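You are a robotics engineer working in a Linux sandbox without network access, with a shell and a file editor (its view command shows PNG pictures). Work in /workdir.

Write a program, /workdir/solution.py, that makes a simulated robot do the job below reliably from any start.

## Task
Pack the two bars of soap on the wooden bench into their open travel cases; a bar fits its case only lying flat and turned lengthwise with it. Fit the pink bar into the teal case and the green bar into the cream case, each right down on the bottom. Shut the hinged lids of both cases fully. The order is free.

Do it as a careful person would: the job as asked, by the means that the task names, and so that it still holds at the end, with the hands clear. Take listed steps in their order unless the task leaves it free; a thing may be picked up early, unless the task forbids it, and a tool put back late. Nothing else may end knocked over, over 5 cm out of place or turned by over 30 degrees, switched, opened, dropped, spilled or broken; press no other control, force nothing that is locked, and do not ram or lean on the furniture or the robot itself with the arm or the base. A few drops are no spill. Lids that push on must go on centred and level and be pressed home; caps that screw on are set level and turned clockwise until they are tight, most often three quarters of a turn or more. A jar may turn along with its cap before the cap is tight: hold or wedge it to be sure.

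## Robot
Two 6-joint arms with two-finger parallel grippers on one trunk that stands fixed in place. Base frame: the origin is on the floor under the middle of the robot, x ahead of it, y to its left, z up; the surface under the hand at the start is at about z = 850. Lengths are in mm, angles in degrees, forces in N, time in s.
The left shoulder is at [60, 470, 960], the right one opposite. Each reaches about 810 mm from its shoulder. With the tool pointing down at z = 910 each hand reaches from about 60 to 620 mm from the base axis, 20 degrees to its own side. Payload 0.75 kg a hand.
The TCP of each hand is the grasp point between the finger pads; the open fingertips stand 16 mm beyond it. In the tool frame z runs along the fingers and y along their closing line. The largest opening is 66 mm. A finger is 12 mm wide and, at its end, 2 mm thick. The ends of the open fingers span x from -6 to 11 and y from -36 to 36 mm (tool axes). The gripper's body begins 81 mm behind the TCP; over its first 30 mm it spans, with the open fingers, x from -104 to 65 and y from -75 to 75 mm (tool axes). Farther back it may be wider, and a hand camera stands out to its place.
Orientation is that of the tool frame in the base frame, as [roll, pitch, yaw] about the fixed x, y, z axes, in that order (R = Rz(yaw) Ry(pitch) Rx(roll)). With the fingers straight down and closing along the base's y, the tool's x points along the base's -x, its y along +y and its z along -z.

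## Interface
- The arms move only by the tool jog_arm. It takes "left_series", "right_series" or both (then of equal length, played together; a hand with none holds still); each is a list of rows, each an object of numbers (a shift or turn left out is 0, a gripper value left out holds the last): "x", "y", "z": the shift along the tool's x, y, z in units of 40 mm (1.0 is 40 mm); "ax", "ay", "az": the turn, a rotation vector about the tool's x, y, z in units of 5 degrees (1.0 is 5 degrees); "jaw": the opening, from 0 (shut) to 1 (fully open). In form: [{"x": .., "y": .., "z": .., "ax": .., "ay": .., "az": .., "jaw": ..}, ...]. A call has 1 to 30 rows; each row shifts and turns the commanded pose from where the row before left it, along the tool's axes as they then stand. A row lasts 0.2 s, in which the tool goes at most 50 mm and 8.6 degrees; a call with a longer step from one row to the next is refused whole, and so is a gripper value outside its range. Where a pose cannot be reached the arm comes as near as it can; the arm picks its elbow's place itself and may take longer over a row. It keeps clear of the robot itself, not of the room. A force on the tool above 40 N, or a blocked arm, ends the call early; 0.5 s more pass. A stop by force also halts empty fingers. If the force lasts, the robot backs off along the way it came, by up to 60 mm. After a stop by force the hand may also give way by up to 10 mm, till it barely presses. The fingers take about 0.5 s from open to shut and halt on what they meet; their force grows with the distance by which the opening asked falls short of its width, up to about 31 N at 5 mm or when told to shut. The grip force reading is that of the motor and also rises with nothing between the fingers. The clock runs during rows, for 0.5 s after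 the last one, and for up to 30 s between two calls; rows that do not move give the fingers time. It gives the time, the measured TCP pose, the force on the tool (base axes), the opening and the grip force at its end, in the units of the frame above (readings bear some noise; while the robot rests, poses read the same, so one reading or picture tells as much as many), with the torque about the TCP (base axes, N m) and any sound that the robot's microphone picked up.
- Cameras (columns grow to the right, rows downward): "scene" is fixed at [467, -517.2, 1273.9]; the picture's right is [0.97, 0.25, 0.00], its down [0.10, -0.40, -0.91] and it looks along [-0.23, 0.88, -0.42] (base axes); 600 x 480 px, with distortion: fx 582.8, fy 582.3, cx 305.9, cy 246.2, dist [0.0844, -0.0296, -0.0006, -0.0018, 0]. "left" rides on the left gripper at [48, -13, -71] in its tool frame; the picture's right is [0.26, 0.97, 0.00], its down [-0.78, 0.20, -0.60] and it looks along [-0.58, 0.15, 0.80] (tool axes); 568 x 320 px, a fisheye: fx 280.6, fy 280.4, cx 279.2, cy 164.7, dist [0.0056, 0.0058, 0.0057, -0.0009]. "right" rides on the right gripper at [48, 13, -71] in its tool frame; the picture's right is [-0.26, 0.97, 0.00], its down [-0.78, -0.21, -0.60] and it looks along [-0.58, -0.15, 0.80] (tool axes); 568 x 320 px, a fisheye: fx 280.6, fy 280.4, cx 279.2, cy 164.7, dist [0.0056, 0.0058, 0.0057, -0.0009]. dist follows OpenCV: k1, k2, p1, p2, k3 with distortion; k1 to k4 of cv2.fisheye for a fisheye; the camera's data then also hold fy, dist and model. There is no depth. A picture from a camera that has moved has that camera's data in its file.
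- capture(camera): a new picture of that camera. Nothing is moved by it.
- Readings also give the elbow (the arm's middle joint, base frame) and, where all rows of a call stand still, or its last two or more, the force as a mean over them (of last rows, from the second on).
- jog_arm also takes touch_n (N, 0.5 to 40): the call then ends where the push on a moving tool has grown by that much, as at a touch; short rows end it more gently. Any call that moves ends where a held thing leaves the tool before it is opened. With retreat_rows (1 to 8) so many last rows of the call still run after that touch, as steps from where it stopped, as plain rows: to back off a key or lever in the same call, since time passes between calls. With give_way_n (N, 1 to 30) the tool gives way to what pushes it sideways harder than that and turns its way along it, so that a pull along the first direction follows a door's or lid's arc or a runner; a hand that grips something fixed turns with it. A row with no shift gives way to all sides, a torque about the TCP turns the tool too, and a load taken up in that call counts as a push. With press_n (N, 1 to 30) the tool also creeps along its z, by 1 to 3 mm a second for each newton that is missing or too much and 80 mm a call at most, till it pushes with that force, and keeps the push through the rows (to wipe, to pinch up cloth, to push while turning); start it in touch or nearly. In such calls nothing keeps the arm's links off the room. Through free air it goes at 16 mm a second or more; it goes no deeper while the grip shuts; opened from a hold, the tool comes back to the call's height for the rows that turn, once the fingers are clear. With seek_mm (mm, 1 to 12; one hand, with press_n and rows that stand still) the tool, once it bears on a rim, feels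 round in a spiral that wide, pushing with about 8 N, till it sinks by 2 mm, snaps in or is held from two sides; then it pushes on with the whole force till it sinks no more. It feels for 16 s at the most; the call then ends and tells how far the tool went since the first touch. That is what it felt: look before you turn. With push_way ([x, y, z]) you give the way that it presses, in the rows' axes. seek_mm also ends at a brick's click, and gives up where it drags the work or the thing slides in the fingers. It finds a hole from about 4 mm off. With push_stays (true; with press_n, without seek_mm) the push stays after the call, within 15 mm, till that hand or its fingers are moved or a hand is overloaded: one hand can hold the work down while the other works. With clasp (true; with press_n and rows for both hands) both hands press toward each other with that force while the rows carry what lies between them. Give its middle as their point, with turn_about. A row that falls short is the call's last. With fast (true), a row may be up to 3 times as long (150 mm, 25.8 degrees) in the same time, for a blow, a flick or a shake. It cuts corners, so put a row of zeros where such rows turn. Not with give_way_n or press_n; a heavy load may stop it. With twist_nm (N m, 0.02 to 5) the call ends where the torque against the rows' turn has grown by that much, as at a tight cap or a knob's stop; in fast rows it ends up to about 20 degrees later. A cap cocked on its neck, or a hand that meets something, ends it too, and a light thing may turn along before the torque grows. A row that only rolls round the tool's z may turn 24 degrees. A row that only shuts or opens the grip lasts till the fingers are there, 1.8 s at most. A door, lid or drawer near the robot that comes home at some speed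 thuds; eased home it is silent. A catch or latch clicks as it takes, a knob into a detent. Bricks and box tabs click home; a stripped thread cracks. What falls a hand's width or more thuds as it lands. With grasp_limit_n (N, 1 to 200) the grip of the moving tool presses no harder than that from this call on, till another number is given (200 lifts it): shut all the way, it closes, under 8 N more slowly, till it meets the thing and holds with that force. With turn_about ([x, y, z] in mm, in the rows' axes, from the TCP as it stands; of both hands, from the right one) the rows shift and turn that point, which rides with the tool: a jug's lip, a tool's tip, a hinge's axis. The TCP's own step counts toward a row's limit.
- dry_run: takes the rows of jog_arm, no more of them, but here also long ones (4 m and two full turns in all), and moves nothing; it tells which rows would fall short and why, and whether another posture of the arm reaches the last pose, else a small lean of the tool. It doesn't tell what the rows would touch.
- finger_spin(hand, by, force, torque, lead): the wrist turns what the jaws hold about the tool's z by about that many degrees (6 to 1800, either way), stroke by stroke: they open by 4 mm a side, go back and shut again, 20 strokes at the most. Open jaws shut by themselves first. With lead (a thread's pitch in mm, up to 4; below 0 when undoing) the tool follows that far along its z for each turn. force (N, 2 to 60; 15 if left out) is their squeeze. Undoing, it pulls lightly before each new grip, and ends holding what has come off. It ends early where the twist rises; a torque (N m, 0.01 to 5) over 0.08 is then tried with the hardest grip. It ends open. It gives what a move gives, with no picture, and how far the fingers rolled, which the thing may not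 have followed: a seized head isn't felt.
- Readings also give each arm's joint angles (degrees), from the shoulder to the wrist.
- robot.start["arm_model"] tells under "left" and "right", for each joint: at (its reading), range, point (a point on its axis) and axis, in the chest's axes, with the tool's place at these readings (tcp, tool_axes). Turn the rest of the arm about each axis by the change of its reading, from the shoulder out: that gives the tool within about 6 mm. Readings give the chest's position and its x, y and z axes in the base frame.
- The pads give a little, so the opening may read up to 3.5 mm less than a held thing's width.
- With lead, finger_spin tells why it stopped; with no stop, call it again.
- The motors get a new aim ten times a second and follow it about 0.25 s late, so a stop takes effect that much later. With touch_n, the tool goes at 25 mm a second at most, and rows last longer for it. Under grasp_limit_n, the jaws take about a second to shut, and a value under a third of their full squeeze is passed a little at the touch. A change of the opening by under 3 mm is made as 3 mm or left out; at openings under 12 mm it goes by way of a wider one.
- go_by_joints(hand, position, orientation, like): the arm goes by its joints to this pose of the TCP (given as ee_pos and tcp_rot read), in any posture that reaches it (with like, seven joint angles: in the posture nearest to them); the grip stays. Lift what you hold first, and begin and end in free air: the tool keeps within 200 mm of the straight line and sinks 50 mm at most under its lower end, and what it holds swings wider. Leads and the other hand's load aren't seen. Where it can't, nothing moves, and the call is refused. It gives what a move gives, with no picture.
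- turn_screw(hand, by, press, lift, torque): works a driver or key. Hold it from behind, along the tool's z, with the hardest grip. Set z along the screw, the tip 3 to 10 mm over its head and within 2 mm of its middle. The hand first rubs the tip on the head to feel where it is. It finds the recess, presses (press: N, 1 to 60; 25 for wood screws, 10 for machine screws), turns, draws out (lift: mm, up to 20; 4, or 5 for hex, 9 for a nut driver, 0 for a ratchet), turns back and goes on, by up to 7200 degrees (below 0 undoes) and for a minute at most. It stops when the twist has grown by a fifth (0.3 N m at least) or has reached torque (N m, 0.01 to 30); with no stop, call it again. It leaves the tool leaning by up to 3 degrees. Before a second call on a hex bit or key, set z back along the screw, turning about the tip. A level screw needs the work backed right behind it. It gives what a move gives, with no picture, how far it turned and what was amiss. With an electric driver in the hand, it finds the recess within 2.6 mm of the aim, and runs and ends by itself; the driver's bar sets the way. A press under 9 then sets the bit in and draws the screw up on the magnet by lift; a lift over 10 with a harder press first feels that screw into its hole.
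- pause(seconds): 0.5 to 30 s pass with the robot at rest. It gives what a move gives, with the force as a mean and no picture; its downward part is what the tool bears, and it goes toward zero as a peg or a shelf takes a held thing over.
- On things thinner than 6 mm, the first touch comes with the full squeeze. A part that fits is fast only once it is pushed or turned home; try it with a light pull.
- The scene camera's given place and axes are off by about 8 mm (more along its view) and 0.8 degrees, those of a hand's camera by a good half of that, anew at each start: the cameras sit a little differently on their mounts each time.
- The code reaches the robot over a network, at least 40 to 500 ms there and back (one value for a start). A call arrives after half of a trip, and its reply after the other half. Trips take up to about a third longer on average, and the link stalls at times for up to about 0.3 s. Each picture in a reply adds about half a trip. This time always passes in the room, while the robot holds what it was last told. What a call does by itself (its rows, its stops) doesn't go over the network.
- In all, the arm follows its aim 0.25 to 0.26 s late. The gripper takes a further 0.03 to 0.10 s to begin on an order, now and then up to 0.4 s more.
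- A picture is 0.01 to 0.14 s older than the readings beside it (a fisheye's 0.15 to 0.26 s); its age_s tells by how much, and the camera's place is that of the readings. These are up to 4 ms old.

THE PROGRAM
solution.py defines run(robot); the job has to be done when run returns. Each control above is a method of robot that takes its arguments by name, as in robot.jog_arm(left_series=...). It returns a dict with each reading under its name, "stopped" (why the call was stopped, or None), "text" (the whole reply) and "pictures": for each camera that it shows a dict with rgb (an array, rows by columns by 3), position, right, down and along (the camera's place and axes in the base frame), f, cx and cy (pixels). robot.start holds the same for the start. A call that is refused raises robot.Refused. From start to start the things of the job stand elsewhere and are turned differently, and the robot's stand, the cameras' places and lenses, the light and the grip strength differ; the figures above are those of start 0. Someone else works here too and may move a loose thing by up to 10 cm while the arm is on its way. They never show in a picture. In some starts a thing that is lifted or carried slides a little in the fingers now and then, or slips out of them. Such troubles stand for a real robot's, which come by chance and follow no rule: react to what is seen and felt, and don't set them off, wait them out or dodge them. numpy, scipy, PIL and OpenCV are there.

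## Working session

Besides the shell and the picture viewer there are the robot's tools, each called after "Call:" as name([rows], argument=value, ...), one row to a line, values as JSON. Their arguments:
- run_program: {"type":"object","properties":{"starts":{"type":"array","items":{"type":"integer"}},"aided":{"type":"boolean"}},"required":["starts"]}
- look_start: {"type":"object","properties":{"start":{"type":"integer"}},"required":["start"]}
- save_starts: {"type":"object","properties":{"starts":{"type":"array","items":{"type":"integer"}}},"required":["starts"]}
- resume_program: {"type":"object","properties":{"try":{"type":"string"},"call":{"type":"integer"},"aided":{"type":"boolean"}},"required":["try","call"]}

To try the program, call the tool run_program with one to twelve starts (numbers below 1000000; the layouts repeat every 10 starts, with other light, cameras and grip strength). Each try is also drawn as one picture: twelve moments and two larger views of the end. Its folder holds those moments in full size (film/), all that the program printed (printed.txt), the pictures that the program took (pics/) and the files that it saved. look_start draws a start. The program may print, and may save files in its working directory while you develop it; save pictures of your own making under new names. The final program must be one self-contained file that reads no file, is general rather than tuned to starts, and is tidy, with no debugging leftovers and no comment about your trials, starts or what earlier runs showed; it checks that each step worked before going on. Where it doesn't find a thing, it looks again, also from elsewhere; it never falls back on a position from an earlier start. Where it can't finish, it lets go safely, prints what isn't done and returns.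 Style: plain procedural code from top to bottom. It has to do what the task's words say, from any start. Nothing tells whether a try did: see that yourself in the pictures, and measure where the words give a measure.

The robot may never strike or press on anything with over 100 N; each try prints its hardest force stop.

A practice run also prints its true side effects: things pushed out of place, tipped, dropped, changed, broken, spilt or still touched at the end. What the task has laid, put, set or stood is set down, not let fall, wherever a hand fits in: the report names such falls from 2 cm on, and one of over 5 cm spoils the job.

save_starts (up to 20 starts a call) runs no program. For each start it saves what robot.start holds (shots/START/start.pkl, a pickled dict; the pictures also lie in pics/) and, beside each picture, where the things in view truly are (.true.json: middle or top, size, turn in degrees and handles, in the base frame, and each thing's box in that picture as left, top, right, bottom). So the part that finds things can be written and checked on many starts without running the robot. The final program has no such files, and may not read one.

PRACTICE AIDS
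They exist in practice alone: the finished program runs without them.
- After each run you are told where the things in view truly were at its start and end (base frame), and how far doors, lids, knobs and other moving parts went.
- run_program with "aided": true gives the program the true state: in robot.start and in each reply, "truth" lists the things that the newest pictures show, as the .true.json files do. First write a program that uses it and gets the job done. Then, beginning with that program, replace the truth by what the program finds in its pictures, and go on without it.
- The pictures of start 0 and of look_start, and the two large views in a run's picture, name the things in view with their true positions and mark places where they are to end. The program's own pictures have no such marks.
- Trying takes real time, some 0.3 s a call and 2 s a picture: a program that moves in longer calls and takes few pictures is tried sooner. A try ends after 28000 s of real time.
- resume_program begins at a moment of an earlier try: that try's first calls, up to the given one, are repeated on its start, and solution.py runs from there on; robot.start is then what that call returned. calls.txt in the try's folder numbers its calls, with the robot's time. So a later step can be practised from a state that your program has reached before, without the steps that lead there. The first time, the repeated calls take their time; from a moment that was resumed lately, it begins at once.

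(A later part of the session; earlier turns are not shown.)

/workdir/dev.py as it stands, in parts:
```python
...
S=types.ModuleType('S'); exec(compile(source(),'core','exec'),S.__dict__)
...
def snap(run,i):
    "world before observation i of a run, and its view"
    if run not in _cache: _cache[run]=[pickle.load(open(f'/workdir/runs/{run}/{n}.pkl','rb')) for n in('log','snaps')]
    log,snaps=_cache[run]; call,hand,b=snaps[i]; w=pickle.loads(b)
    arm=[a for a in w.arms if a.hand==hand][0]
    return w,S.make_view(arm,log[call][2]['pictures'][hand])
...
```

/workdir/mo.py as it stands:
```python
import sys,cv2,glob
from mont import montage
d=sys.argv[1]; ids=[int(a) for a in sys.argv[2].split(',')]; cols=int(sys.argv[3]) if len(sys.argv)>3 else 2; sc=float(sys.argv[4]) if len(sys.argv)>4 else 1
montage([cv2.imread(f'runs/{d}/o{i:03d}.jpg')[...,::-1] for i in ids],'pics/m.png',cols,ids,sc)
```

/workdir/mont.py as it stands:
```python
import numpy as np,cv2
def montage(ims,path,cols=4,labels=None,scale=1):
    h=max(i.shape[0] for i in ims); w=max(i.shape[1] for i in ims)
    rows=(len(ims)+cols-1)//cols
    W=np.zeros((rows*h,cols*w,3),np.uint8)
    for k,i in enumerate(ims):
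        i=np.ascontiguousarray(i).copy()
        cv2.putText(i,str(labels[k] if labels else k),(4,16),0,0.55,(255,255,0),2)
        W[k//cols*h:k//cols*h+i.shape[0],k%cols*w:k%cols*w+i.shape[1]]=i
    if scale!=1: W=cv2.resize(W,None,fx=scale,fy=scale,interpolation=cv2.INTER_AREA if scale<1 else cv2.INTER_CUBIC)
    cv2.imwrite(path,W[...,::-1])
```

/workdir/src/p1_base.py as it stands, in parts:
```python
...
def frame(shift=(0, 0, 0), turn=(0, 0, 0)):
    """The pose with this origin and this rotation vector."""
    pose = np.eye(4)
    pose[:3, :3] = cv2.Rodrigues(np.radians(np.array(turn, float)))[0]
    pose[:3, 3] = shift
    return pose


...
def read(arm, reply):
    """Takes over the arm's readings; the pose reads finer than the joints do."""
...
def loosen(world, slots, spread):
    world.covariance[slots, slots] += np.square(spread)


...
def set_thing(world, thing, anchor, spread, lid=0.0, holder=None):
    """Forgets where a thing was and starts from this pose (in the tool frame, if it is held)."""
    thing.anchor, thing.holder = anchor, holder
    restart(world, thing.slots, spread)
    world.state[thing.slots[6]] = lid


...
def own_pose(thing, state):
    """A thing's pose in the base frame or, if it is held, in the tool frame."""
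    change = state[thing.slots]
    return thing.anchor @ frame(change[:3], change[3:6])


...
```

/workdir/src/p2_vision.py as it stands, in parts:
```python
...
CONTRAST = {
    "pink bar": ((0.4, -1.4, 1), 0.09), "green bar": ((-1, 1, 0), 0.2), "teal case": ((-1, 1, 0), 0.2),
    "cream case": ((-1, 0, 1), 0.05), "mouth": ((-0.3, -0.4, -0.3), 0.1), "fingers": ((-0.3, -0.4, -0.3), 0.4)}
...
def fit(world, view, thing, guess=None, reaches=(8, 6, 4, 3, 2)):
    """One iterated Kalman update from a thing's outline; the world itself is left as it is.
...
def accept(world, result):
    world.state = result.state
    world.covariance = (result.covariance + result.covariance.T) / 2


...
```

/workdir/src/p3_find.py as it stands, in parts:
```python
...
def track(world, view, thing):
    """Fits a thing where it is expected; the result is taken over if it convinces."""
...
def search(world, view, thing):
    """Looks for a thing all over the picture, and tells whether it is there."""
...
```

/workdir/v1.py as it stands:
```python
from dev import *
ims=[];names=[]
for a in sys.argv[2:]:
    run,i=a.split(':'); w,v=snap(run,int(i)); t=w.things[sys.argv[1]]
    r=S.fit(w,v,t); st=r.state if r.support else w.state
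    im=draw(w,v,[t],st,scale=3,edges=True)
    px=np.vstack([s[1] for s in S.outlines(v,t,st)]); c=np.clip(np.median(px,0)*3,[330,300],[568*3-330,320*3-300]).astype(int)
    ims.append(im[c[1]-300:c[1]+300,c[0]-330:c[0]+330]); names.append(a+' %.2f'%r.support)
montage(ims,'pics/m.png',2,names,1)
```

View /workdir/runs/013_start15/film.png

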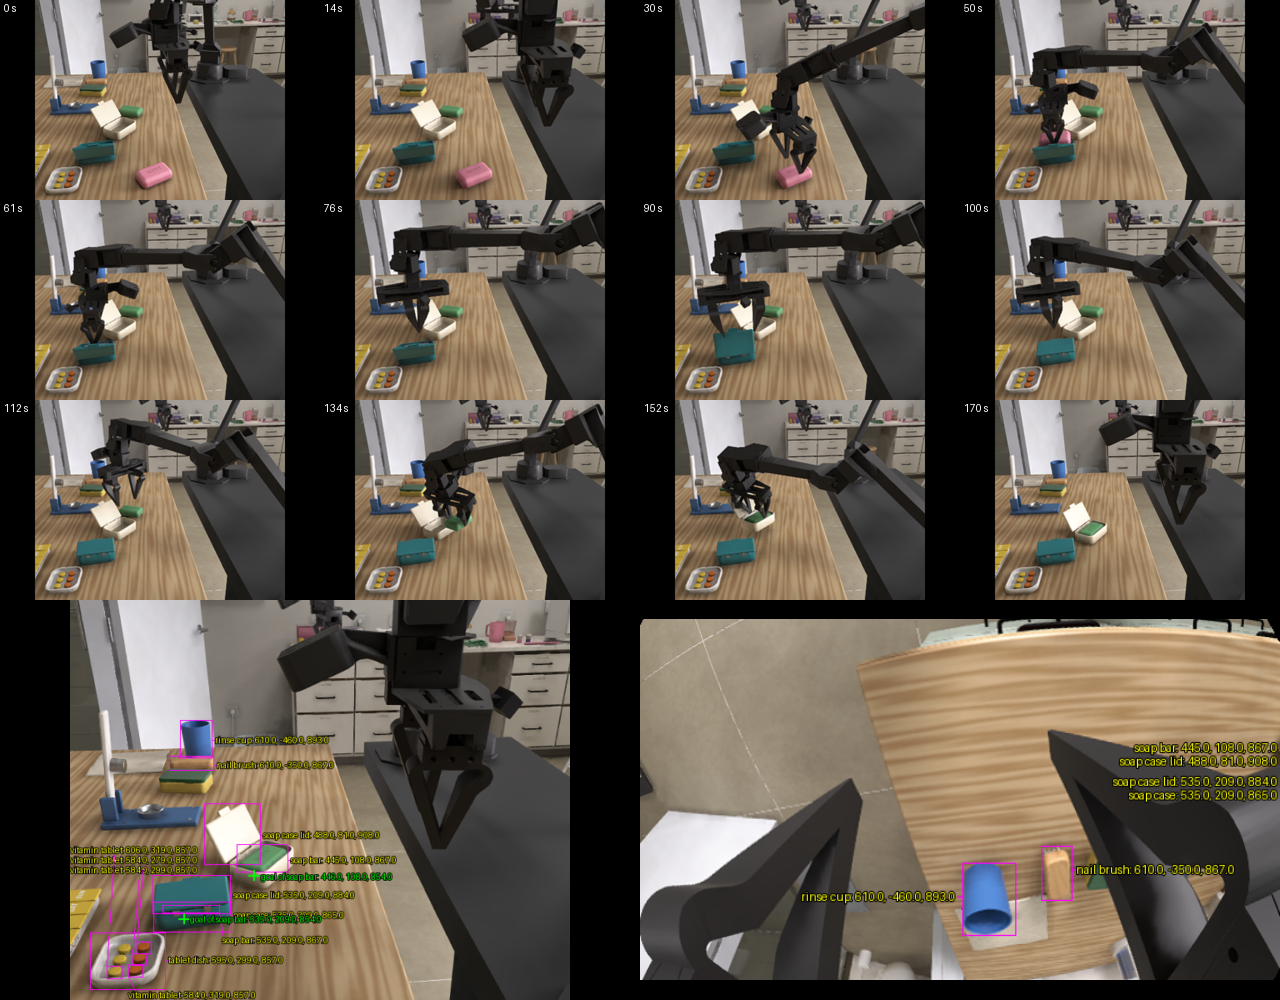

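```bash
cd /workdir && python3 - <<'E'
import pickle,numpy as np
L=pickle.load(open('runs/013_start15/log.pkl','rb'))
for i in range(89,99):
    n,k,r=L[i]
    print(i,n,r.get('clock'),r.get('left_ee_pos'),r.get('left_tcp_rot'),r.get('left_finger_gap'),r.get('left_finger_force'),r.get('left_force'),r.get('heard'),r.get('stopped'), len(k.get('left_series',[])))
print(L[95][2]['text'])
E
python3 mo.py 013_start15 29,30,31,32 2 0.75; ls runs/013_start15/film
```

```text
89 jog_arm 141.9 [481.3, 80.0, 896.8] [177.6, 24.4, 50.9] 49.2 33.2 [7.9, -5.8, 4.1] None None 4
90 capture None None None None None None None None 0
91 capture None None None None None None None None 0
92 jog_arm 143.5 [481.4, 79.9, 896.3] [177.5, 24.6, 50.9] 54.5 0.1 [6.0, -5.3, 4.6] None None 3
93 jog_arm 144.8 [481.4, 79.9, 896.4] [177.5, 24.6, 50.8] 49.6 10.3 [-6.1, 4.2, 1.4] None None 3
94 jog_arm 146.4 [483.6, 80.5, 922.1] [177.3, 24.3, 50.9] 49.6 9.9 [-7.3, 5.1, -8.0] None None 5
95 jog_arm 152.4 [484.4, 80.5, 926.7] [176.9, 24.3, 50.6] 55.1 0.0 [-4.1, 2.3, -6.4] None None 3
96 jog_arm 154.5 [476.6, 86.8, 963.8] [177.5, 24.4, 50.6] 55.1 0.0 [-1.0, 0.0, -10.1] None None 8
97 jog_arm 159.3 [456.0, 84.2, 974.6] [179.7, 2.3, 135.9] 65.5 0.0 [18.4, -16.8, 2.7] None None 21
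98 capture None None None None None None None None 0
clock: 152.4
left_ee_pos: [484.4, 80.5, 926.7]
left_tcp_rot: [176.9, 24.3, 50.6]
left_force: [-4.1, 2.3, -6.4]
left_mean force: [-6.91, 4.38, -7.28]
left_moment: [-0.26, -0.19, 0.06]
left_finger_gap: 55.1
left_finger_force: 0.0
left_joint angles: [34.3, 49.5, 0.0, 40.7, 24.4, 88.8, -94.7]
left_elbow: [280.1, 320.0, 1110.0]
right_ee_pos: [291.0, -452.5, 1095.4]
right_tcp_rot: [-179.6, 0.4, -174.7]
right_force: [0.5, -0.5, 0.2]
right_mean force: [0.34, -0.06, 0.07]
right_moment: [0.03, 0.0, 0.05]
right_finger_gap: 65.9
right_finger_force: 0.1
right_joint angles: [4.7, -23.9, 0.0, 106.9, -0.4, 96.7, -0.7]
right_elbow: [-7.0, -476.0, 1258.0]
left joints allow a turn about the tool's z of: [80.0, -270.0]
chest position: [-0.1, -0.1, 960.1]
chest axes: [[1.0, 0.0, 0.0], [0.0, 1.0, 0.0], [0.0, 0.0, 1.0]]
00_0s.png
01_14s.png
02_30s.png
03_50s.png
04_61s.png
05_76s.png
06_90s.png
07_100s.png
08_112s.png
09_134s.png
10_152s.png
11_170s.png
```

View /workdir/pics/m.png

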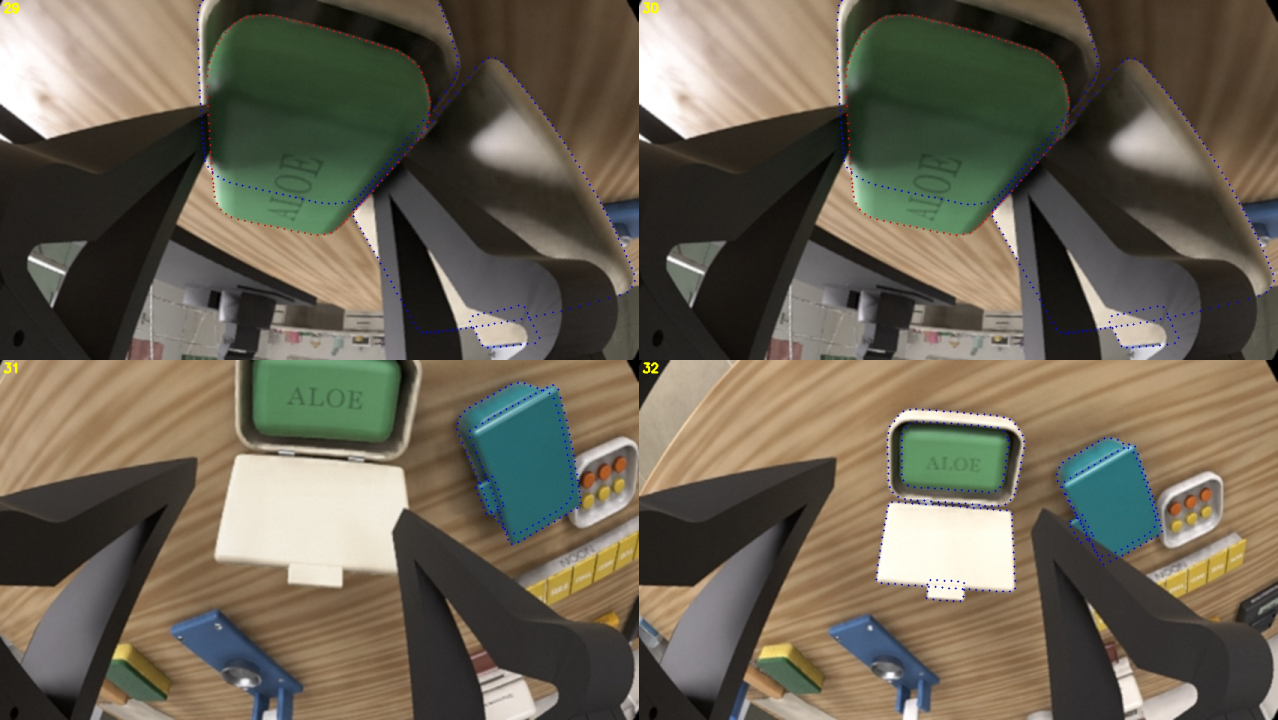

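```bash
cd /workdir && python3 - <<'E'
import cv2
a=cv2.imread('runs/013_start15/film/10_152s.png'); print(a.shape)
h,w=a.shape[:2]
c=a[int(h*.35):int(h*.85),int(w*.15):int(w*.7)]
cv2.imwrite('pics/m.png',cv2.resize(c,None,fx=3,fy=3,interpolation=cv2.INTER_CUBIC))
E
python3 - <<'E'
import pickle,glob,numpy as np
for d in sorted(glob.glob('/workdir/runs/01[123]_*')):
    L=pickle.load(open(d+'/log.pkl','rb')); out=[]
    for i,(n,k,r) in enumerate(L):
        if n=='jog_arm':
            key=list(k)[0]; h=key.split('_')[0]; j=k[key][0].get('jaw')
            if j and abs(j*66-55)<.1:
                out.append(' '.join('%.1f/%.1f'%(L[i+m][2].get(h+'_finger_gap',-1),L[i+m][2].get(h+'_finger_force',-1)) for m in range(4)))
    print(d[-10:],' | '.join(out))
E
```

```text
(400, 640, 3)
011_start0 53.7/0.0 49.8/3.8 51.9/0.2 66.0/0.0 | 51.9/0.1 49.8/3.1 49.8/3.3 66.0/0.2
011_start1 53.5/0.1 50.5/0.0 50.5/0.0 65.9/0.0 | 52.7/0.1 50.0/1.6 49.7/0.1 65.6/0.0
011_start2 54.2/0.0 50.3/0.8 50.3/0.1 65.9/0.0 | 53.4/0.0 50.7/0.1 50.7/0.0 65.5/0.0
12_start11 53.7/0.0 49.8/4.1 51.6/0.0 65.7/0.1 | 52.8/0.1 50.1/0.4 49.8/0.0 65.7/0.0
012_start3 54.9/0.0 50.9/0.1 50.9/0.0 65.9/0.1 | 53.8/0.0 50.0/3.8 49.8/3.4 65.7/0.0
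012_start4 55.1/0.1 51.3/0.1 51.3/0.1 65.9/0.2 | 53.7/0.0 50.5/0.1 50.5/0.1 65.6/0.0
012_start5 53.4/0.0 50.2/0.1 50.2/0.1 65.9/0.1 | 53.4/0.1 50.2/0.1 50.2/0.0 65.9/0.0
012_start6 51.8/0.1 49.9/2.9 49.9/2.9 66.0/0.1 | 53.1/0.1 49.9/2.1 49.9/2.3 66.0/0.1
012_start7 53.4/0.0 50.0/0.7 49.4/0.0 66.0/0.0 | 55.5/0.3 50.5/0.0 50.5/0.0 65.5/0.1
012_start8 53.0/0.0 50.0/0.7 50.0/0.1 66.0/0.0 | 55.1/0.0 51.3/0.1 51.3/0.1 66.0/0.2
012_start9 52.0/0.1 50.0/2.7 50.0/2.8 66.0/0.1 | 55.1/0.2 51.3/0.1 51.3/0.1 66.0/0.0
13_start12 53.6/0.1 49.9/4.2 49.9/4.6 65.9/0.0 | 55.1/0.0 51.1/0.5 51.1/0.2 66.0/0.1
13_start13 52.4/0.1 50.0/2.7 49.9/2.0 65.9/0.1 | 52.4/0.0 50.0/2.1 49.9/2.0 65.9/0.0
13_start14 55.3/0.1 51.1/0.1 51.1/0.0 66.1/0.0 | 52.4/0.1 49.9/2.5 49.9/2.4 65.9/0.0
13_start15 55.3/0.0 51.1/0.0 51.1/0.0 65.9/0.0 | 54.5/0.1 49.6/10.3 49.6/9.9 55.1/0.0
13_start16 53.5/0.0 50.4/0.0 50.4/0.1 66.1/0.0 | 55.2/0.0 51.2/0.4 51.2/0.1 66.1/0.0
13_start17 53.6/0.1 49.7/4.6 51.5/0.1 65.9/0.1 | 55.1/0.1 51.1/0.1 51.1/0.1 65.9/0.0
13_start18 52.1/0.0 49.8/3.2 49.8/3.3 65.7/0.1 | 55.1/0.0 51.3/0.1 51.3/0.0 66.1/0.1
13_start19 55.9/0.0 52.4/6.2 50.9/0.0 65.7/0.1 | 54.0/0.6 50.9/0.0 50.9/0.0 66.1/0.1
13_start20 52.6/0.1 50.0/1.1 50.0/1.1 65.9/0.1 | 53.1/0.0 49.8/2.5 49.8/2.7 65.9/0.1
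13_start21 55.8/0.1 50.8/0.1 50.8/0.1 66.0/0.1 | 52.8/0.1 49.8/2.9 49.8/2.9 66.0/0.1
13_start22 53.4/0.1 49.9/3.6 49.9/3.6 65.9/0.1 | 55.4/0.1 51.5/0.3 51.1/0.1 65.9/0.1
13_start23 53.4/0.0 49.9/1.3 49.9/1.2 66.0/0.1 | 55.4/0.7 51.3/0.0 51.3/0.0 66.0/0.0
```

View /workdir/pics/m.png

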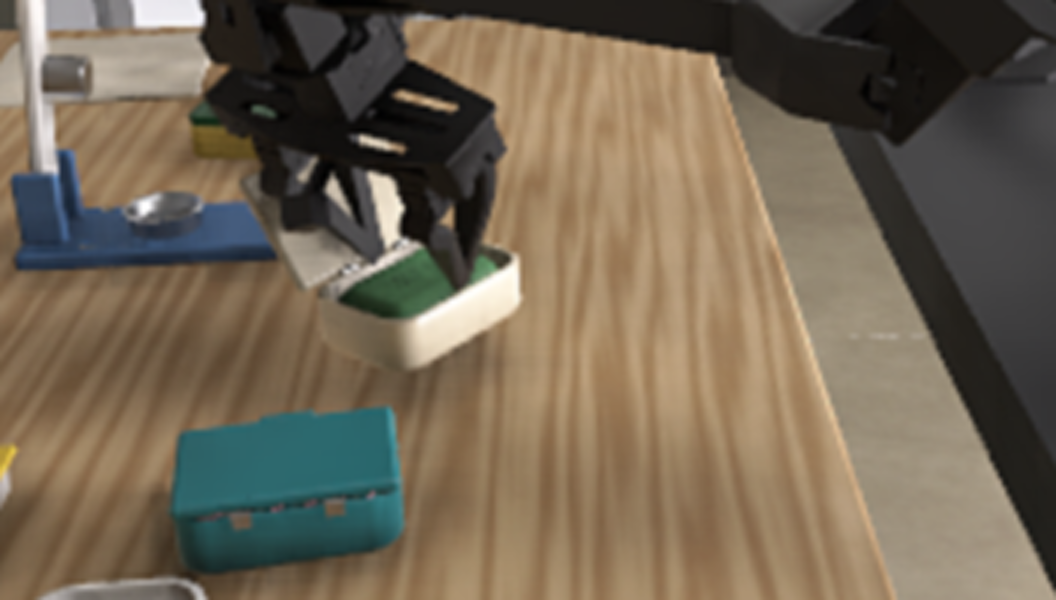

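```bash
cd /workdir && python3 - <<'E'
import glob,re,numpy as np
errs=[]
for d in sorted(glob.glob('runs/01[123]_*')):
    seq=[];out=[]
    for l in open(d+'/trace.txt'):
        if l.startswith('transfer') and seq: out.append(seq); seq=[]
        m=re.search(r'held \[(.*?)\] \[(.*?)\]',l)
        if m:
            p=np.array(m[1].split(),float); a=np.array(m[2].split(),float)
            if not seq or np.abs(np.r_[p,a[1]/2]-np.r_[seq[-1][:3],seq[-1][3]/2]).max()>1.3: seq.append(np.r_[p,a[1]])
        m=re.search(r'REL est \[(.*?)\] true \[(.*?)\]',l)
        if m:
            e=np.array(m[1].split(),float); t=np.array(m[2].split(),float)
            if e[2]<45: errs.append(e-t)
    out.append(seq)
    print(d[-11:],' | '.join(' > '.join('(%.0f,%.0f,p%.0f)'%(s[0],s[2],s[3]) for s in q) for q in out))
errs=np.array(errs); print(errs.mean(0),errs.std(0),errs.min(0),errs.max(0))
E
```

```text
/011_start0 (0,-0,p0) | (-0,0,p20)
/011_start1 (0,-0,p0) > (0,4,p-0) | (-0,-0,p30)
/011_start2 (0,-0,p-0) > (0,5,p0) | (-0,0,p0) > (-0,2,p0)
012_start11 (-0,-0,p0) | (0,-1,p-30)
/012_start3 (0,2,p0) > (0,7,p0) | (-0,0,p10) > (1,5,p10)
/012_start4 (-0,-0,p0) | (0,0,p10)
/012_start5 (1,-1,p0) | (-1,-1,p-25) > (1,3,p-26) | (-1,-1,p0)
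/012_start6 (-0,-0,p-15) | (-0,0,p0) > (-0,8,p0)
/012_start7 (-0,-1,p0) | (-0,-1,p0)
/012_start8 (0,-1,p25) | (-0,-0,p0)
/012_start9 (2,-0,p-6) | (-0,1,p0) > (-0,4,p1)
013_start12 (-0,-1,p0) | (-0,-1,p0)
013_start13 (0,-0,p0) | (1,-1,p11)
013_start14 (0,-0,p0) | (0,1,p10) > (1,5,p11)
013_start15 (-1,-0,p-0) | (-2,-4,p25) | 
013_start16 (-0,-1,p-15) | (-0,-0,p0)
013_start17 (-0,-1,p-0) | (-0,-0,p0)
013_start18 (-2,-0,p25) | (-0,-0,p1)
013_start19 (0,-0,p-5) > (1,-2,p-2) > (1,-0,p-5) | (-0,-0,p1)
013_start20 (1,-1,p-0) | (1,3,p20)
013_start21 (0,-1,p0) | (1,0,p30)
013_start22 (-0,-1,p-0) | (0,-1,p-0)
013_start23 (0,-0,p19) | (-1,-2,p10)
[0.07113402 0.09175258 0.6556701 ] [0.43434006 0.39367947 0.80985796] [-0.8 -1.  -0.7] [1.4 0.9 5.3]
```

```bash
cd /workdir && python3 v1.py "green bar" 013_start15:28 013_start15:29 012_start9:33 012_start9:27
```

```text
(no output)
```

View /workdir/pics/m.png

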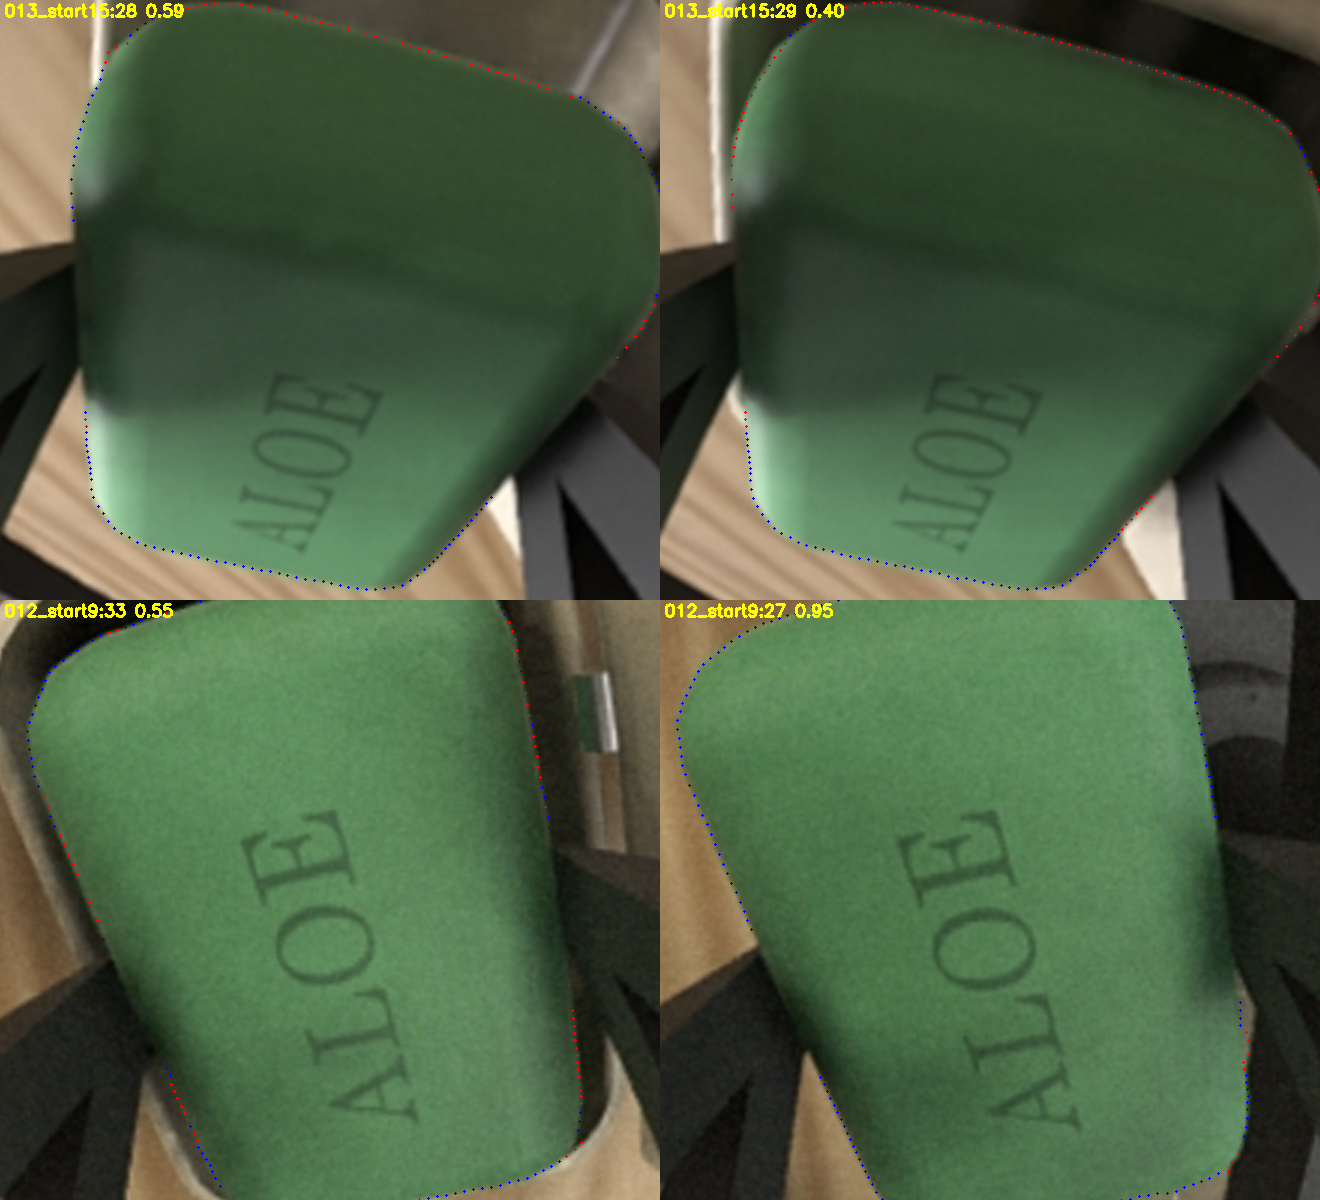

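```bash
cd /workdir && cat > t5.py <<'E'
from dev import *
import re
runs=[os.path.basename(d) for d in sorted(glob.glob('runs/01[23]_*'))]
sets={'held':[], 'seat':[], 'free':[]}
for run in runs:
    for l in open(f'runs/{run}/trace.txt'):
        m=re.match(r'\s*obs(\d+) ',l)
        if not m: continue
        i=int(m[1])
        for name in sys.argv[1:2]:
            if 'SEATED' in l:
                w,v=snap(run,i)
                b=w.things[name]
                if b.anchor is None and not b.done and b.case.handled and b.case.anchor is not None: sets['seat'].append((run,i))
            elif name[:5] in l and 'REL' in l:
                w,v=snap(run,i)
                if v.arm.load is w.things[name]: sets['held'].append((run,i))
            elif re.search(name[:5]+r' (0\.[6-9]|1\.)',l) and 'held' not in l: sets['free'].append((run,i))
sets['free']=sets['free'][::4]
name=sys.argv[1]
for var in eval(sys.argv[2]):
    S.CONTRAST[name]=var
    out=[]
    for k,items in sets.items():
        sup=[];bad=[]
        for run,i in items:
            w,v=snap(run,i); b=w.things[name]
            if k=='seat':
                S.track(w,v,b.case)
                S.set_thing(w,b,S.own_pose(b.case,w.state)@S.frame((0,0,4)),[4,3,4,4,4,4,0])
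            if k=='held': S.loosen(w,b.slots,[4,0.5,5,1,6,1,0])
            r=S.fit(w,v,b); sup.append(r.support)
            if r.support:
                S.accept(w,r); b.anchor=b.anchor@S.frame((9,9,0),(0,0,25)); w.covariance*=0.1
                bad.append(S.fit(w,v,b).support)
        out.append('%s n%d %s bad %s'%(k,len(sup),np.percentile(sup,[0,5,20,50]),np.percentile(bad,[50,95,100])))
    print(var,*out,sep='\n   ')
E
python3 t5.py "green bar" "[((-1,1,0),.2),((-1,1,0),.1),((-1,1.15,0),.12),((-0.8,1.2,-0.3),.1),((-0.7,1.3,-0.45),.1)]" & python3 t5.py "pink bar" "[((0.4,-1.4,1),.09)]"; wait
```

```text
((0.4, -1.4, 1), 0.09)
   held n87 [0.79 0.88 0.95 0.98] bad [0.03 0.05 0.07]
   seat n20 [0.7  0.89 0.94 0.97] bad [0.06 0.09 0.09]
   free n22 [0.   0.99 1.   1.  ] bad [0.05 0.09 0.1 ]
((-1, 1, 0), 0.2)
   held n87 [0.39 0.42 0.69 0.86] bad [0.   0.   0.06]
   seat n22 [0.   0.56 0.77 0.84] bad [0.   0.06 0.16]
   free n29 [0.98 0.99 1.   1.  ] bad [0.04 0.15 0.24]
((-1, 1, 0), 0.1)
   held n87 [0.8  0.86 0.9  0.97] bad [0.03 0.07 0.08]
   seat n22 [0.   0.84 0.93 0.97] bad [0.08 0.13 0.18]
   free n29 [0.98 0.99 1.   1.  ] bad [0.06 0.18 0.22]
((-1, 1.15, 0), 0.12)
   held n87 [0.79 0.87 0.93 0.98] bad [0.03 0.06 0.08]
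   seat n22 [0.   0.85 0.97 0.98] bad [0.08 0.13 0.19]
   free n29 [0.66 0.98 1.   1.  ] bad [0.05 0.17 0.2 ]
((-0.8, 1.2, -0.3), 0.1)
   held n87 [0.81 0.91 0.95 0.99] bad [0.03 0.06 0.08]
   seat n22 [0.   0.91 0.97 0.98] bad [0.08 0.12 0.19]
   free n29 [0.98 0.99 1.   1.  ] bad [0.06 0.18 0.21]
((-0.7, 1.3, -0.45), 0.1)
   held n87 [0.82 0.92 0.95 0.99] bad [0.03 0.06 0.07]
   seat n22 [0.   0.89 0.96 0.98] bad [0.08 0.13 0.18]
   free n29 [0.98 0.99 1.   1.  ] bad [0.06 0.19 0.24]
```

```bash
cd /workdir && python3 - <<'E'
import glob,re,numpy as np
for d in sorted(glob.glob('runs/01[123]_*')):
    T=open(d+'/trace.txt').read().split('\n'); started=False; inplace=None; ap=[]
    for l in T:
        if l.startswith('transfer'): started=True
        if started and 'FOUND' in l: print(d,l[:200])
        m=re.match(r' place \w+ (\w+)',l)
        if m: inplace={'pink':'teal','green':'cream'}[m[1]]; ap.append([])
        if l.startswith(' = place'): inplace=None
        if inplace and 'obs' in l:
            m=re.search(inplace+r' +([\d.]+)/([\d.]+)/([\d.]+)(!?)',l); ap[-1].append('%s/%s%s'%(m[1][2:],m[2],m[4]) if m else '--')
    print(d[-7:],' | '.join(' '.join(a) for a in ap))
E
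```

```text
_start0 35/0.91 41/0.96 34/0.90 31/0.95 29/0.99 33/0.98 | 25/0.75 14/0.62 17/0.85 14/0.83 11/0.79 15/0.84
runs/011_start1  obs7 #22 FOUND pink  [300.6 375.4 850. ]y40   TRUE lid125.3 lid125.3 [449.0, 254.0, 865.0] y109
_start1 21/0.91 12/0.85 21/0.69 24/0.87 17/0.87 24/0.89 | 33/0.85 19/0.76 18/0.73 19/0.84 21/0.87 25/0.84
_start2 25/0.88 13/0.91 29/0.79 27/0.84 23/0.88 25/0.91 | 28/0.71 18/0.64 32/0.65 29/0.76 20/0.84 19/0.93
start11 31/0.93 21/0.86 36/0.83 31/0.88 21/0.84 21/0.86 | 35/0.90 26/0.88 26/0.85 23/0.91 26/0.89 31/0.94
_start3 49/0.95 37/0.93 38/0.93 44/0.98 46/0.95 | 23/0.81 16/0.66 28/0.82 25/0.89 15/0.82 19/0.96
_start4 30/0.72 29/0.88 36/0.87 32/0.90 29/0.91 28/0.90 | 33/0.97 33/0.97 27/1.00 33/0.93
runs/012_start5  obs41 #124 teal  0.21/1.00/0.6 | cream 1.00/0.96/1.4 | SEATED False 0.59/0.00/0.0  | FOUND green [377.3 118.9 850. ]y-1  lid-2.1 lid125.4 TRUE lid-0.0 lid125.3 [481.0, 82.0, 865.0] y-129 [535.0, 209.
_start5 14/0.99 26/0.85 26/0.93 15/0.77 19/0.88 | 60/0.79 46/0.76 28/0.69 29/0.73 31/0.65 | 50/0.76 31/0.73 31/0.66 30/0.71 | 52/0.82 51/0.78 31/0.76 29/0.66 31/0.70 | 28/0.78 15/0.95 32/0.79 32/0.78 16/0.89 20/0.91
_start6 17/0.91 28/0.88 25/0.88 18/0.76 24/0.69 | 39/0.98 48/0.91 29/0.90 32/0.92 40/0.92 41/0.94
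runs/012_start7  obs19 #53 teal  0.78/0.94/1.7 | cream 0.19/0.97/1.7 | SEATED False 0.99/0.87/1.6 [ 1.6  0.2  4.6 -1.5 -2.9  1.6] | FOUND pink  [359.7  79.4 850. ]y32  lid124.4 lid125.9 TRUE lid125.3 lid125.3 [357.0,
_start7 29/0.89 24/0.95 33/0.77! | 21/0.98 33/0.87 30/0.87 27/0.89 25/0.87 | 22/0.83 12/0.94 13/1.00 13/0.97 13/0.87 13/0.86
_start8 26/0.66 15/0.99 15/0.69 11/0.82 14/0.69 16/0.73 | 34/0.94 34/0.94 36/0.94 35/0.91
_start9 34/0.94 34/0.95 29/0.99 | 35/0.93 36/0.97 30/0.99 36/0.93 | 21/0.91 14/0.77 22/0.62 24/0.74 20/0.61 18/0.82
start12 26/0.91 18/0.88 31/0.87 25/0.96 24/0.88 22/0.86 | 19/0.70 10/0.95 15/1.00 13/0.88 11/0.79 13/0.92
start13 27/0.96 26/0.95 32/0.99 32/0.97 | 23/0.70 12/0.58 23/0.82! | 14/0.60 21/0.78 19/0.91 11/0.81 15/0.93
start14 28/0.87 17/0.87 28/0.86 29/0.90 23/0.75 21/0.79 | 33/0.97 33/0.98 35/1.00 37/0.92
runs/013_start15  obs32 #100 teal  0.77/0.96/1.2 | FOUND green [443.5 110.6 850. ]y59 | FOUND cream [442.4 111.9 850. ]y-122  lid-1.0 lid116.5 TRUE lid-0.0 lid117.5 [446.0, 108.0, 865.0] y-123 [535.0, 209.0, 865.0] y8
start15 12/0.95 19/0.84 17/1.00 16/0.82 20/0.85 | 50/0.85 40/0.89 28/0.83 26/0.84 30/0.92 30/0.87
start16 14/1.00 27/0.90 22/0.89 13/0.81 14/0.69 | 49/0.90 53/0.90 35/0.91 38/0.91 40/0.96 41/0.92
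start17 22/0.86 12/0.98 21/0.86 21/0.90 12/0.77 17/0.90 | 25/0.85 14/0.87 21/0.93 19/0.91 17/0.96 18/0.95
runs/013_start18   obs6 #20 pink  1.00/0.00/0.0! | FOUND pink  [389.1 223.2 850. ]y-171 | teal  0.24/0.96/2.2 | cream 0.23/0.84/1.1  lid125.5 lid125.6 TRUE lid125.3 lid125.3 [414.0, 97.0, 865.0] y68 [436.0, -44.0, 865
start18 32/0.75 17/0.87 25/0.80 17/0.92 19/0.73 21/0.81 | 41/0.94 42/0.97 37/1.00 40/0.97
start19 36/0.93 36/0.93 32/0.99 37/0.96 | 28/0.91 24/0.75 32/0.87 30/0.85 25/0.70 23/0.86
start20 51/0.92 53/0.90 41/0.95 41/0.97 43/0.97 43/0.93 | 28/0.75 15/0.43! 15/0.88 13/0.94 15/0.76 21/0.83
runs/013_start21   obs6 #18 pink  0.81/0.00/0.0! | FOUND pink  [340.4 509.9 850. ]y34   TRUE lid125.3 lid125.3 [449.0, 254.0, 865.0] y109
runs/013_start21   obs8 #24 pink  1.00/0.29/11.1! | FOUND pink  [358.2 536.8 850. ]y33   TRUE lid125.3 lid125.3 [449.0, 254.0, 865.0] y109
start21 20/0.82 11/0.88 20/0.81 20/0.92 12/0.76 16/0.82 | 29/0.95 18/0.90 18/0.80 17/0.82 21/0.88 24/0.94
start22 23/0.74 11/0.89 27/0.79 20/0.93 12/0.72 11/0.73 | 27/0.86 14/0.89 31/0.75 26/0.94 16/0.80 18/0.91
runs/013_start23  obs6 #20 teal  0.45/0.98/1.8 | FOUND pink  [420.4 262.3 850. ]y23  lid124.6 TRUE lid125.3 lid125.3 [462.0, 124.0, 865.0] y-50
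start23 38/0.97 28/0.96 29/0.98 27/0.95! | 26/0.95 28/0.98 27/1.00 31/0.98 | 18/0.83 10/0.75 16/0.88 14/0.88 -- 10/0.89
```

```bash
cd /workdir && sed -n '/^transfer pink/,/= pick pink/p' runs/013_start21/trace.txt | cut -c1-170 | head -50; echo; sed -n '/^transfer pink/,/= pick pink/p' runs/013_start23/trace.txt | cut -c1-170 | head -24;  sed -n '/^transfer pink/,/= pick pink/p' runs/013_start18/trace.txt | cut -c1-170 | head -14; grep -h "!" runs/013_start23/trace.txt runs/013_start13/trace.txt runs/012_start7/trace.txt | grep held | cut -c1-200
```

```text
transfer pink bar
 travel [408.1 287.7 972.7]y109 -> True miss [-0.2 -0.8 -0.5] F [-11.4   6.3  -1.5] #13
 obs4 #14 teal  0.87/0.95/2.3 | cream 0.91/0.87/1.8  lid125.2 lid125.9 TRUE lid125.3 lid125.3 [449.0, 254.0, 865.0] y109
 pick left pink bar [ 3.5  0.  27.7]y180
  travel [284.1 428.4 960.7]y-143 -> True miss [-0.1 -0.7  0.6] F [-10.5   0.3  -2.5] #15
  obs5 #16 pink  1.00/1.00/0.9 | teal  0.27/0.97/0.5  lid125.2 TRUE lid125.3 lid125.3 [449.0, 254.0, 865.0] y109
  travel [310.3 460.8 922.7]y-143 -> True miss [-0.6 -0.1  0.2] F [-0.5 -2.1  6.2] #17
  obs6 #18 pink  0.81/0.00/0.0! | FOUND pink  [340.4 509.9 850. ]y34   TRUE lid125.3 lid125.3 [449.0, 254.0, 865.0] y109
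 = pick False
 set_gap left 66.0 -> None gap 66.0
 step [309.6 461.3 971.7]y-143 -> True miss [-0.5 -0.  -0.6] F [ 3.3 -0.9 -8.7] #20
= transfer None
locate [teal case,pink bar]
= locate True
transfer pink bar
 travel [414.6 286.  972.7]y109 -> True miss [ 0.5  1.8 -3.2] F [-12.2   6.9  -4. ] #21
 obs7 #22 teal  0.85/0.94/1.9 | cream 0.97/0.83/1.2  lid125.4 lid126.1 TRUE lid125.3 lid125.3 [449.0, 254.0, 865.0] y109
 pick left pink bar [ 3.5  0.  27.7]y180
  travel [314.9 480.8 960.7]y-146 -> True miss [ 0.1  0.6 -0. ] F [12.5 -1.1  0.5] #23
  obs8 #24 pink  1.00/0.29/11.1! | FOUND pink  [358.2 536.8 850. ]y33   TRUE lid125.3 lid125.3 [449.0, 254.0, 865.0] y109
 = pick False
 set_gap left 66.0 -> None gap 66.0
 step [315.1 481.6 971.7]y-146 -> True miss [-1.   0.7 -0.6] F [ 3.1  1.1 -8.4] #25
= transfer None
locate [teal case,pink bar]
= locate True
transfer pink bar
 travel [414.8 286.1 972.7]y109 -> True miss [-1.5  0.7 -0.2] F [-12.6   5.8  -2.4] #26
 obs9 #27 teal  0.86/0.95/1.8 | cream 1.00/0.87/1.2  lid125.5 lid126.1 TRUE lid125.3 lid125.3 [449.0, 254.0, 865.0] y109
 pick left pink bar [ 3.5  0.  27.7]y180
  travel [332.3 508.  960.7]y-146 -> True miss [-0.4 -0.6  0.4] F [13.3  1.2  1.8] #28
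  obs10 #29 pink  1.00/1.00/0.6   TRUE lid125.3 lid125.3 [449.0, 254.0, 865.0] y109
  travel [361.1 538.9 922.7]y-147 -> True miss [1.2 0.4 0.8] F [-10.7  -2.6   0.3] #30
  obs11 #31 pink  0.79/1.00/0.7   TRUE lid125.3 lid125.3 [449.0, 254.0, 865.0] y109
  step [361.3 538.8 905.7]y-147 -> True miss [0.9 0.9 0.4] F [0.8 1.2 7.1] #32
  obs12 #33 pink  0.80/1.00/0.4   TRUE lid125.3 lid125.3 [449.0, 254.0, 865.0] y109
  step [361.2 538.8 889.7]y-147 -> True miss [0.1 0.4 0.3] F [1.2 0.7 6.6] #34
  obs13 #35 pink  0.83/1.00/1.4   TRUE lid125.3 lid125.3 [449.0, 254.0, 865.0] y109
  step [361.3 538.7 877.7]y-147 -> True miss [ 0.7  0.5 -0. ] F [0.1 0.8 5.6] #36
  set_gap left 0 -> None gap 49.2
  step [362.  539.2 922.6]y-147 -> True miss [ 0.3  0.8 -1.2] F [  1.9  -0.9 -10.5] #38
  obs14 #39 pink  0.70/1.00/0.3 held [ 0.1  0.1 -0.8] [-0.1  0.3 -0. ] gap 49.2  
 = pick pink bar

transfer pink bar
 travel [ 293.5 -449.7 1096.7]y-175 -> True miss [-1.5  1.3 -0.8] F [9.7 2.5 4.9] #10
 travel [432.9 160.3 972.7]y132 -> True miss [-0.1 -0.4 -0.7] F [-18.3  16.2  -6.3] #11
 obs3 #12 teal  0.87/0.88/1.2 | cream 0.15/0.93/2.4  lid124.6 lid125.3 TRUE lid125.3 lid125.3 [462.0, 124.0, 865.0] y-50 [438.0, -16.0, 865.0] y43
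 pick left pink bar [ 3.5  0.  27.7]y180
  travel [374.8 310.5 960.7]y-154 -> True miss [-0.1  0.5  0.2] F [15.5 -9.2  2.1] #13
  obs4 #14 pink  1.00/1.00/1.7 | teal  0.29/0.93/1.0  lid124.4 TRUE lid125.3 lid125.3 [462.0, 124.0, 865.0] y-50
  travel [405.8 334.4 922.7]y-155 -> True miss [-0.8  1.   0.7] F [-13.1   4.7   0. ] #15
  obs5 #16 pink  0.85/0.00/0.0! | no pink    TRUE lid125.3 lid125.3 [462.0, 124.0, 865.0] y-50
 = pick False
 set_gap left 66.0 -> None gap 66.0
 step [405.7 335.1 971.7]y-155 -> True miss [ 0.1 -0.4 -1.3] F [  0.2   0.  -10.3] #18
= transfer None
locate [teal case,pink bar]
 travel [ 327.3  342.3 1018.5]y158 -> True miss [-0.2 -0.7 -0.2] F [14.4 -6.5  2.1] #19
 obs6 #20 teal  0.45/0.98/1.8 | FOUND pink  [420.4 262.3 850. ]y23  lid124.6 TRUE lid125.3 lid125.3 [462.0, 124.0, 865.0] y-50
= locate True
transfer pink bar
 travel [415.4 183.8 954. ]y131 -> True miss [ 0.2  1.6 -0.8] F [-12.2   9.8  -1.3] #21
 obs7 #22 pink  0.28/1.00/0.6 | teal  0.85/0.92/1.3 | green 0.25/0.00/0.0! | cream 0.11/0.85/0.9  lid124.8 lid125.7 TRUE lid125.3 lid125.3 [462.0, 124.0, 865.0] y-50 [438
 pick left pink bar [-1.7  0.  28. ]y180
  travel [360.8 226.6 942. ]y-157 -> True miss [-0.3  0.4  0.1] F [ 11.  -10.6  -2.3] #23
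  obs8 #24 pink  1.00/1.00/1.4 | teal  0.37/0.99/1.0  lid124.7 TRUE lid125.3 lid125.3 [462.0, 124.0, 865.0] y-50 [438.0, -16.0, 865.0] y43
  travel [419.2 261.4 923. ]y-157 -> True miss [-0.7 -0.4  1.2] F [-12.4   8.4  -0.5] #25
transfer pink bar
 travel [415.4 187.1 940.9]y69 -> True miss [-0.8  0.3 -3.3] F [-0.9 -0.8  4.6] #16
 obs5 #17 pink  0.74/1.00/3.1 | teal  0.92/0.75/1.6 | green 0.72/1.00/1.0! | no green | cream 0.82/0.68/2.1  lid125.6 lid125.8 TRUE lid125.3 lid125.3 [414.0, 97.0, 865.0]
 pick left pink bar [-4.3  0.  27.5]y180
  travel [242.7 173.5 928.9]y-168 -> True miss [ 1.3 -0.   1.6] F [-3.1 11.7  1.2] #19
  obs6 #20 pink  1.00/0.00/0.0! | FOUND pink  [389.1 223.2 850. ]y-171 | teal  0.24/0.96/2.2 | cream 0.23/0.84/1.1  lid125.5 lid125.6 TRUE lid125.3 lid125.3 [414.0, 97.0,
 = pick False
 set_gap left 66.0 -> None gap 66.1
 step [242.7 174.8 971.2]y-168 -> True miss [0.3 0.9 0. ] F [ -0.8   0.3 -11. ] #22
= transfer None
locate [teal case,pink bar]
= locate True
transfer pink bar
 travel [421.5 174.7 947.7]y68 -> True miss [-1.4  1.1 -0.4] F [-15.4   8.   -1.2] #24
  obs16 #43 pink  0.78/0.95/0.3 | teal  0.27/0.95/6.9! | no teal  | cream 0.16/0.22/4.0! held [ 0.3  0.1 -0.2] [-0.1 19.2 -0.2] gap 49.4  REL est [ 0.   0.6 39.2] true [-1.4 -0.1 36. ] dyaw 0
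  obs23 #75 green 0.72/1.00/0.4 | teal  0.17/0.00/0.0! | cream 0.35/0.89/0.9 held [ 0.6 -0.1 -1. ] [-0.3 10.6 -0.1] gap 49.2 lid125.5 
  obs26 #83 green 0.72/0.99/0.3 | teal  0.15/0.57/0.3 | cream 0.23/0.82/5.4! held [ 0.7 -0.1 -1. ] [-0.3 10.3 -0. ] gap 49.2 lid0.1 REL est [ 1.4 -1.  55.6] true [ 2.2 -2.  58. ] dyaw 0
  obs30 #94 green 0.72/0.96/0.3 | teal  0.17/0.52/0.3! | cream 0.11/0.81/1.4 held [ 0.7 -0.1 -1. ] [-0.1 10.5 -0.3] gap 49.2 lid125.5 REL est [-0.5 -0.4 39.3] true [-0.7 -0.7 39. ] dyaw 0
  obs31 #96 green 0.72/0.89/0.5 | teal  0.18/0.50/0.6! | cream 0.15/0.93/1.5 held [ 0.7 -0.1 -1. ] [-0.1 10.6 -0.2] gap 49.2 lid125.5 REL est [ 0.  -0.6 31.9] true [ 0.  -1.4 32. ] dyaw 1
  obs13 #35 pink  0.83/1.00/0.3 | teal  0.33/0.77/5.0! | no teal  held [-0.1  0.  -0.8] [0.  0.8 0. ] gap 49.4  REL est [ 1.3 -0.7 57.7] true [-0.9  0.5 54. ] dyaw 0
```

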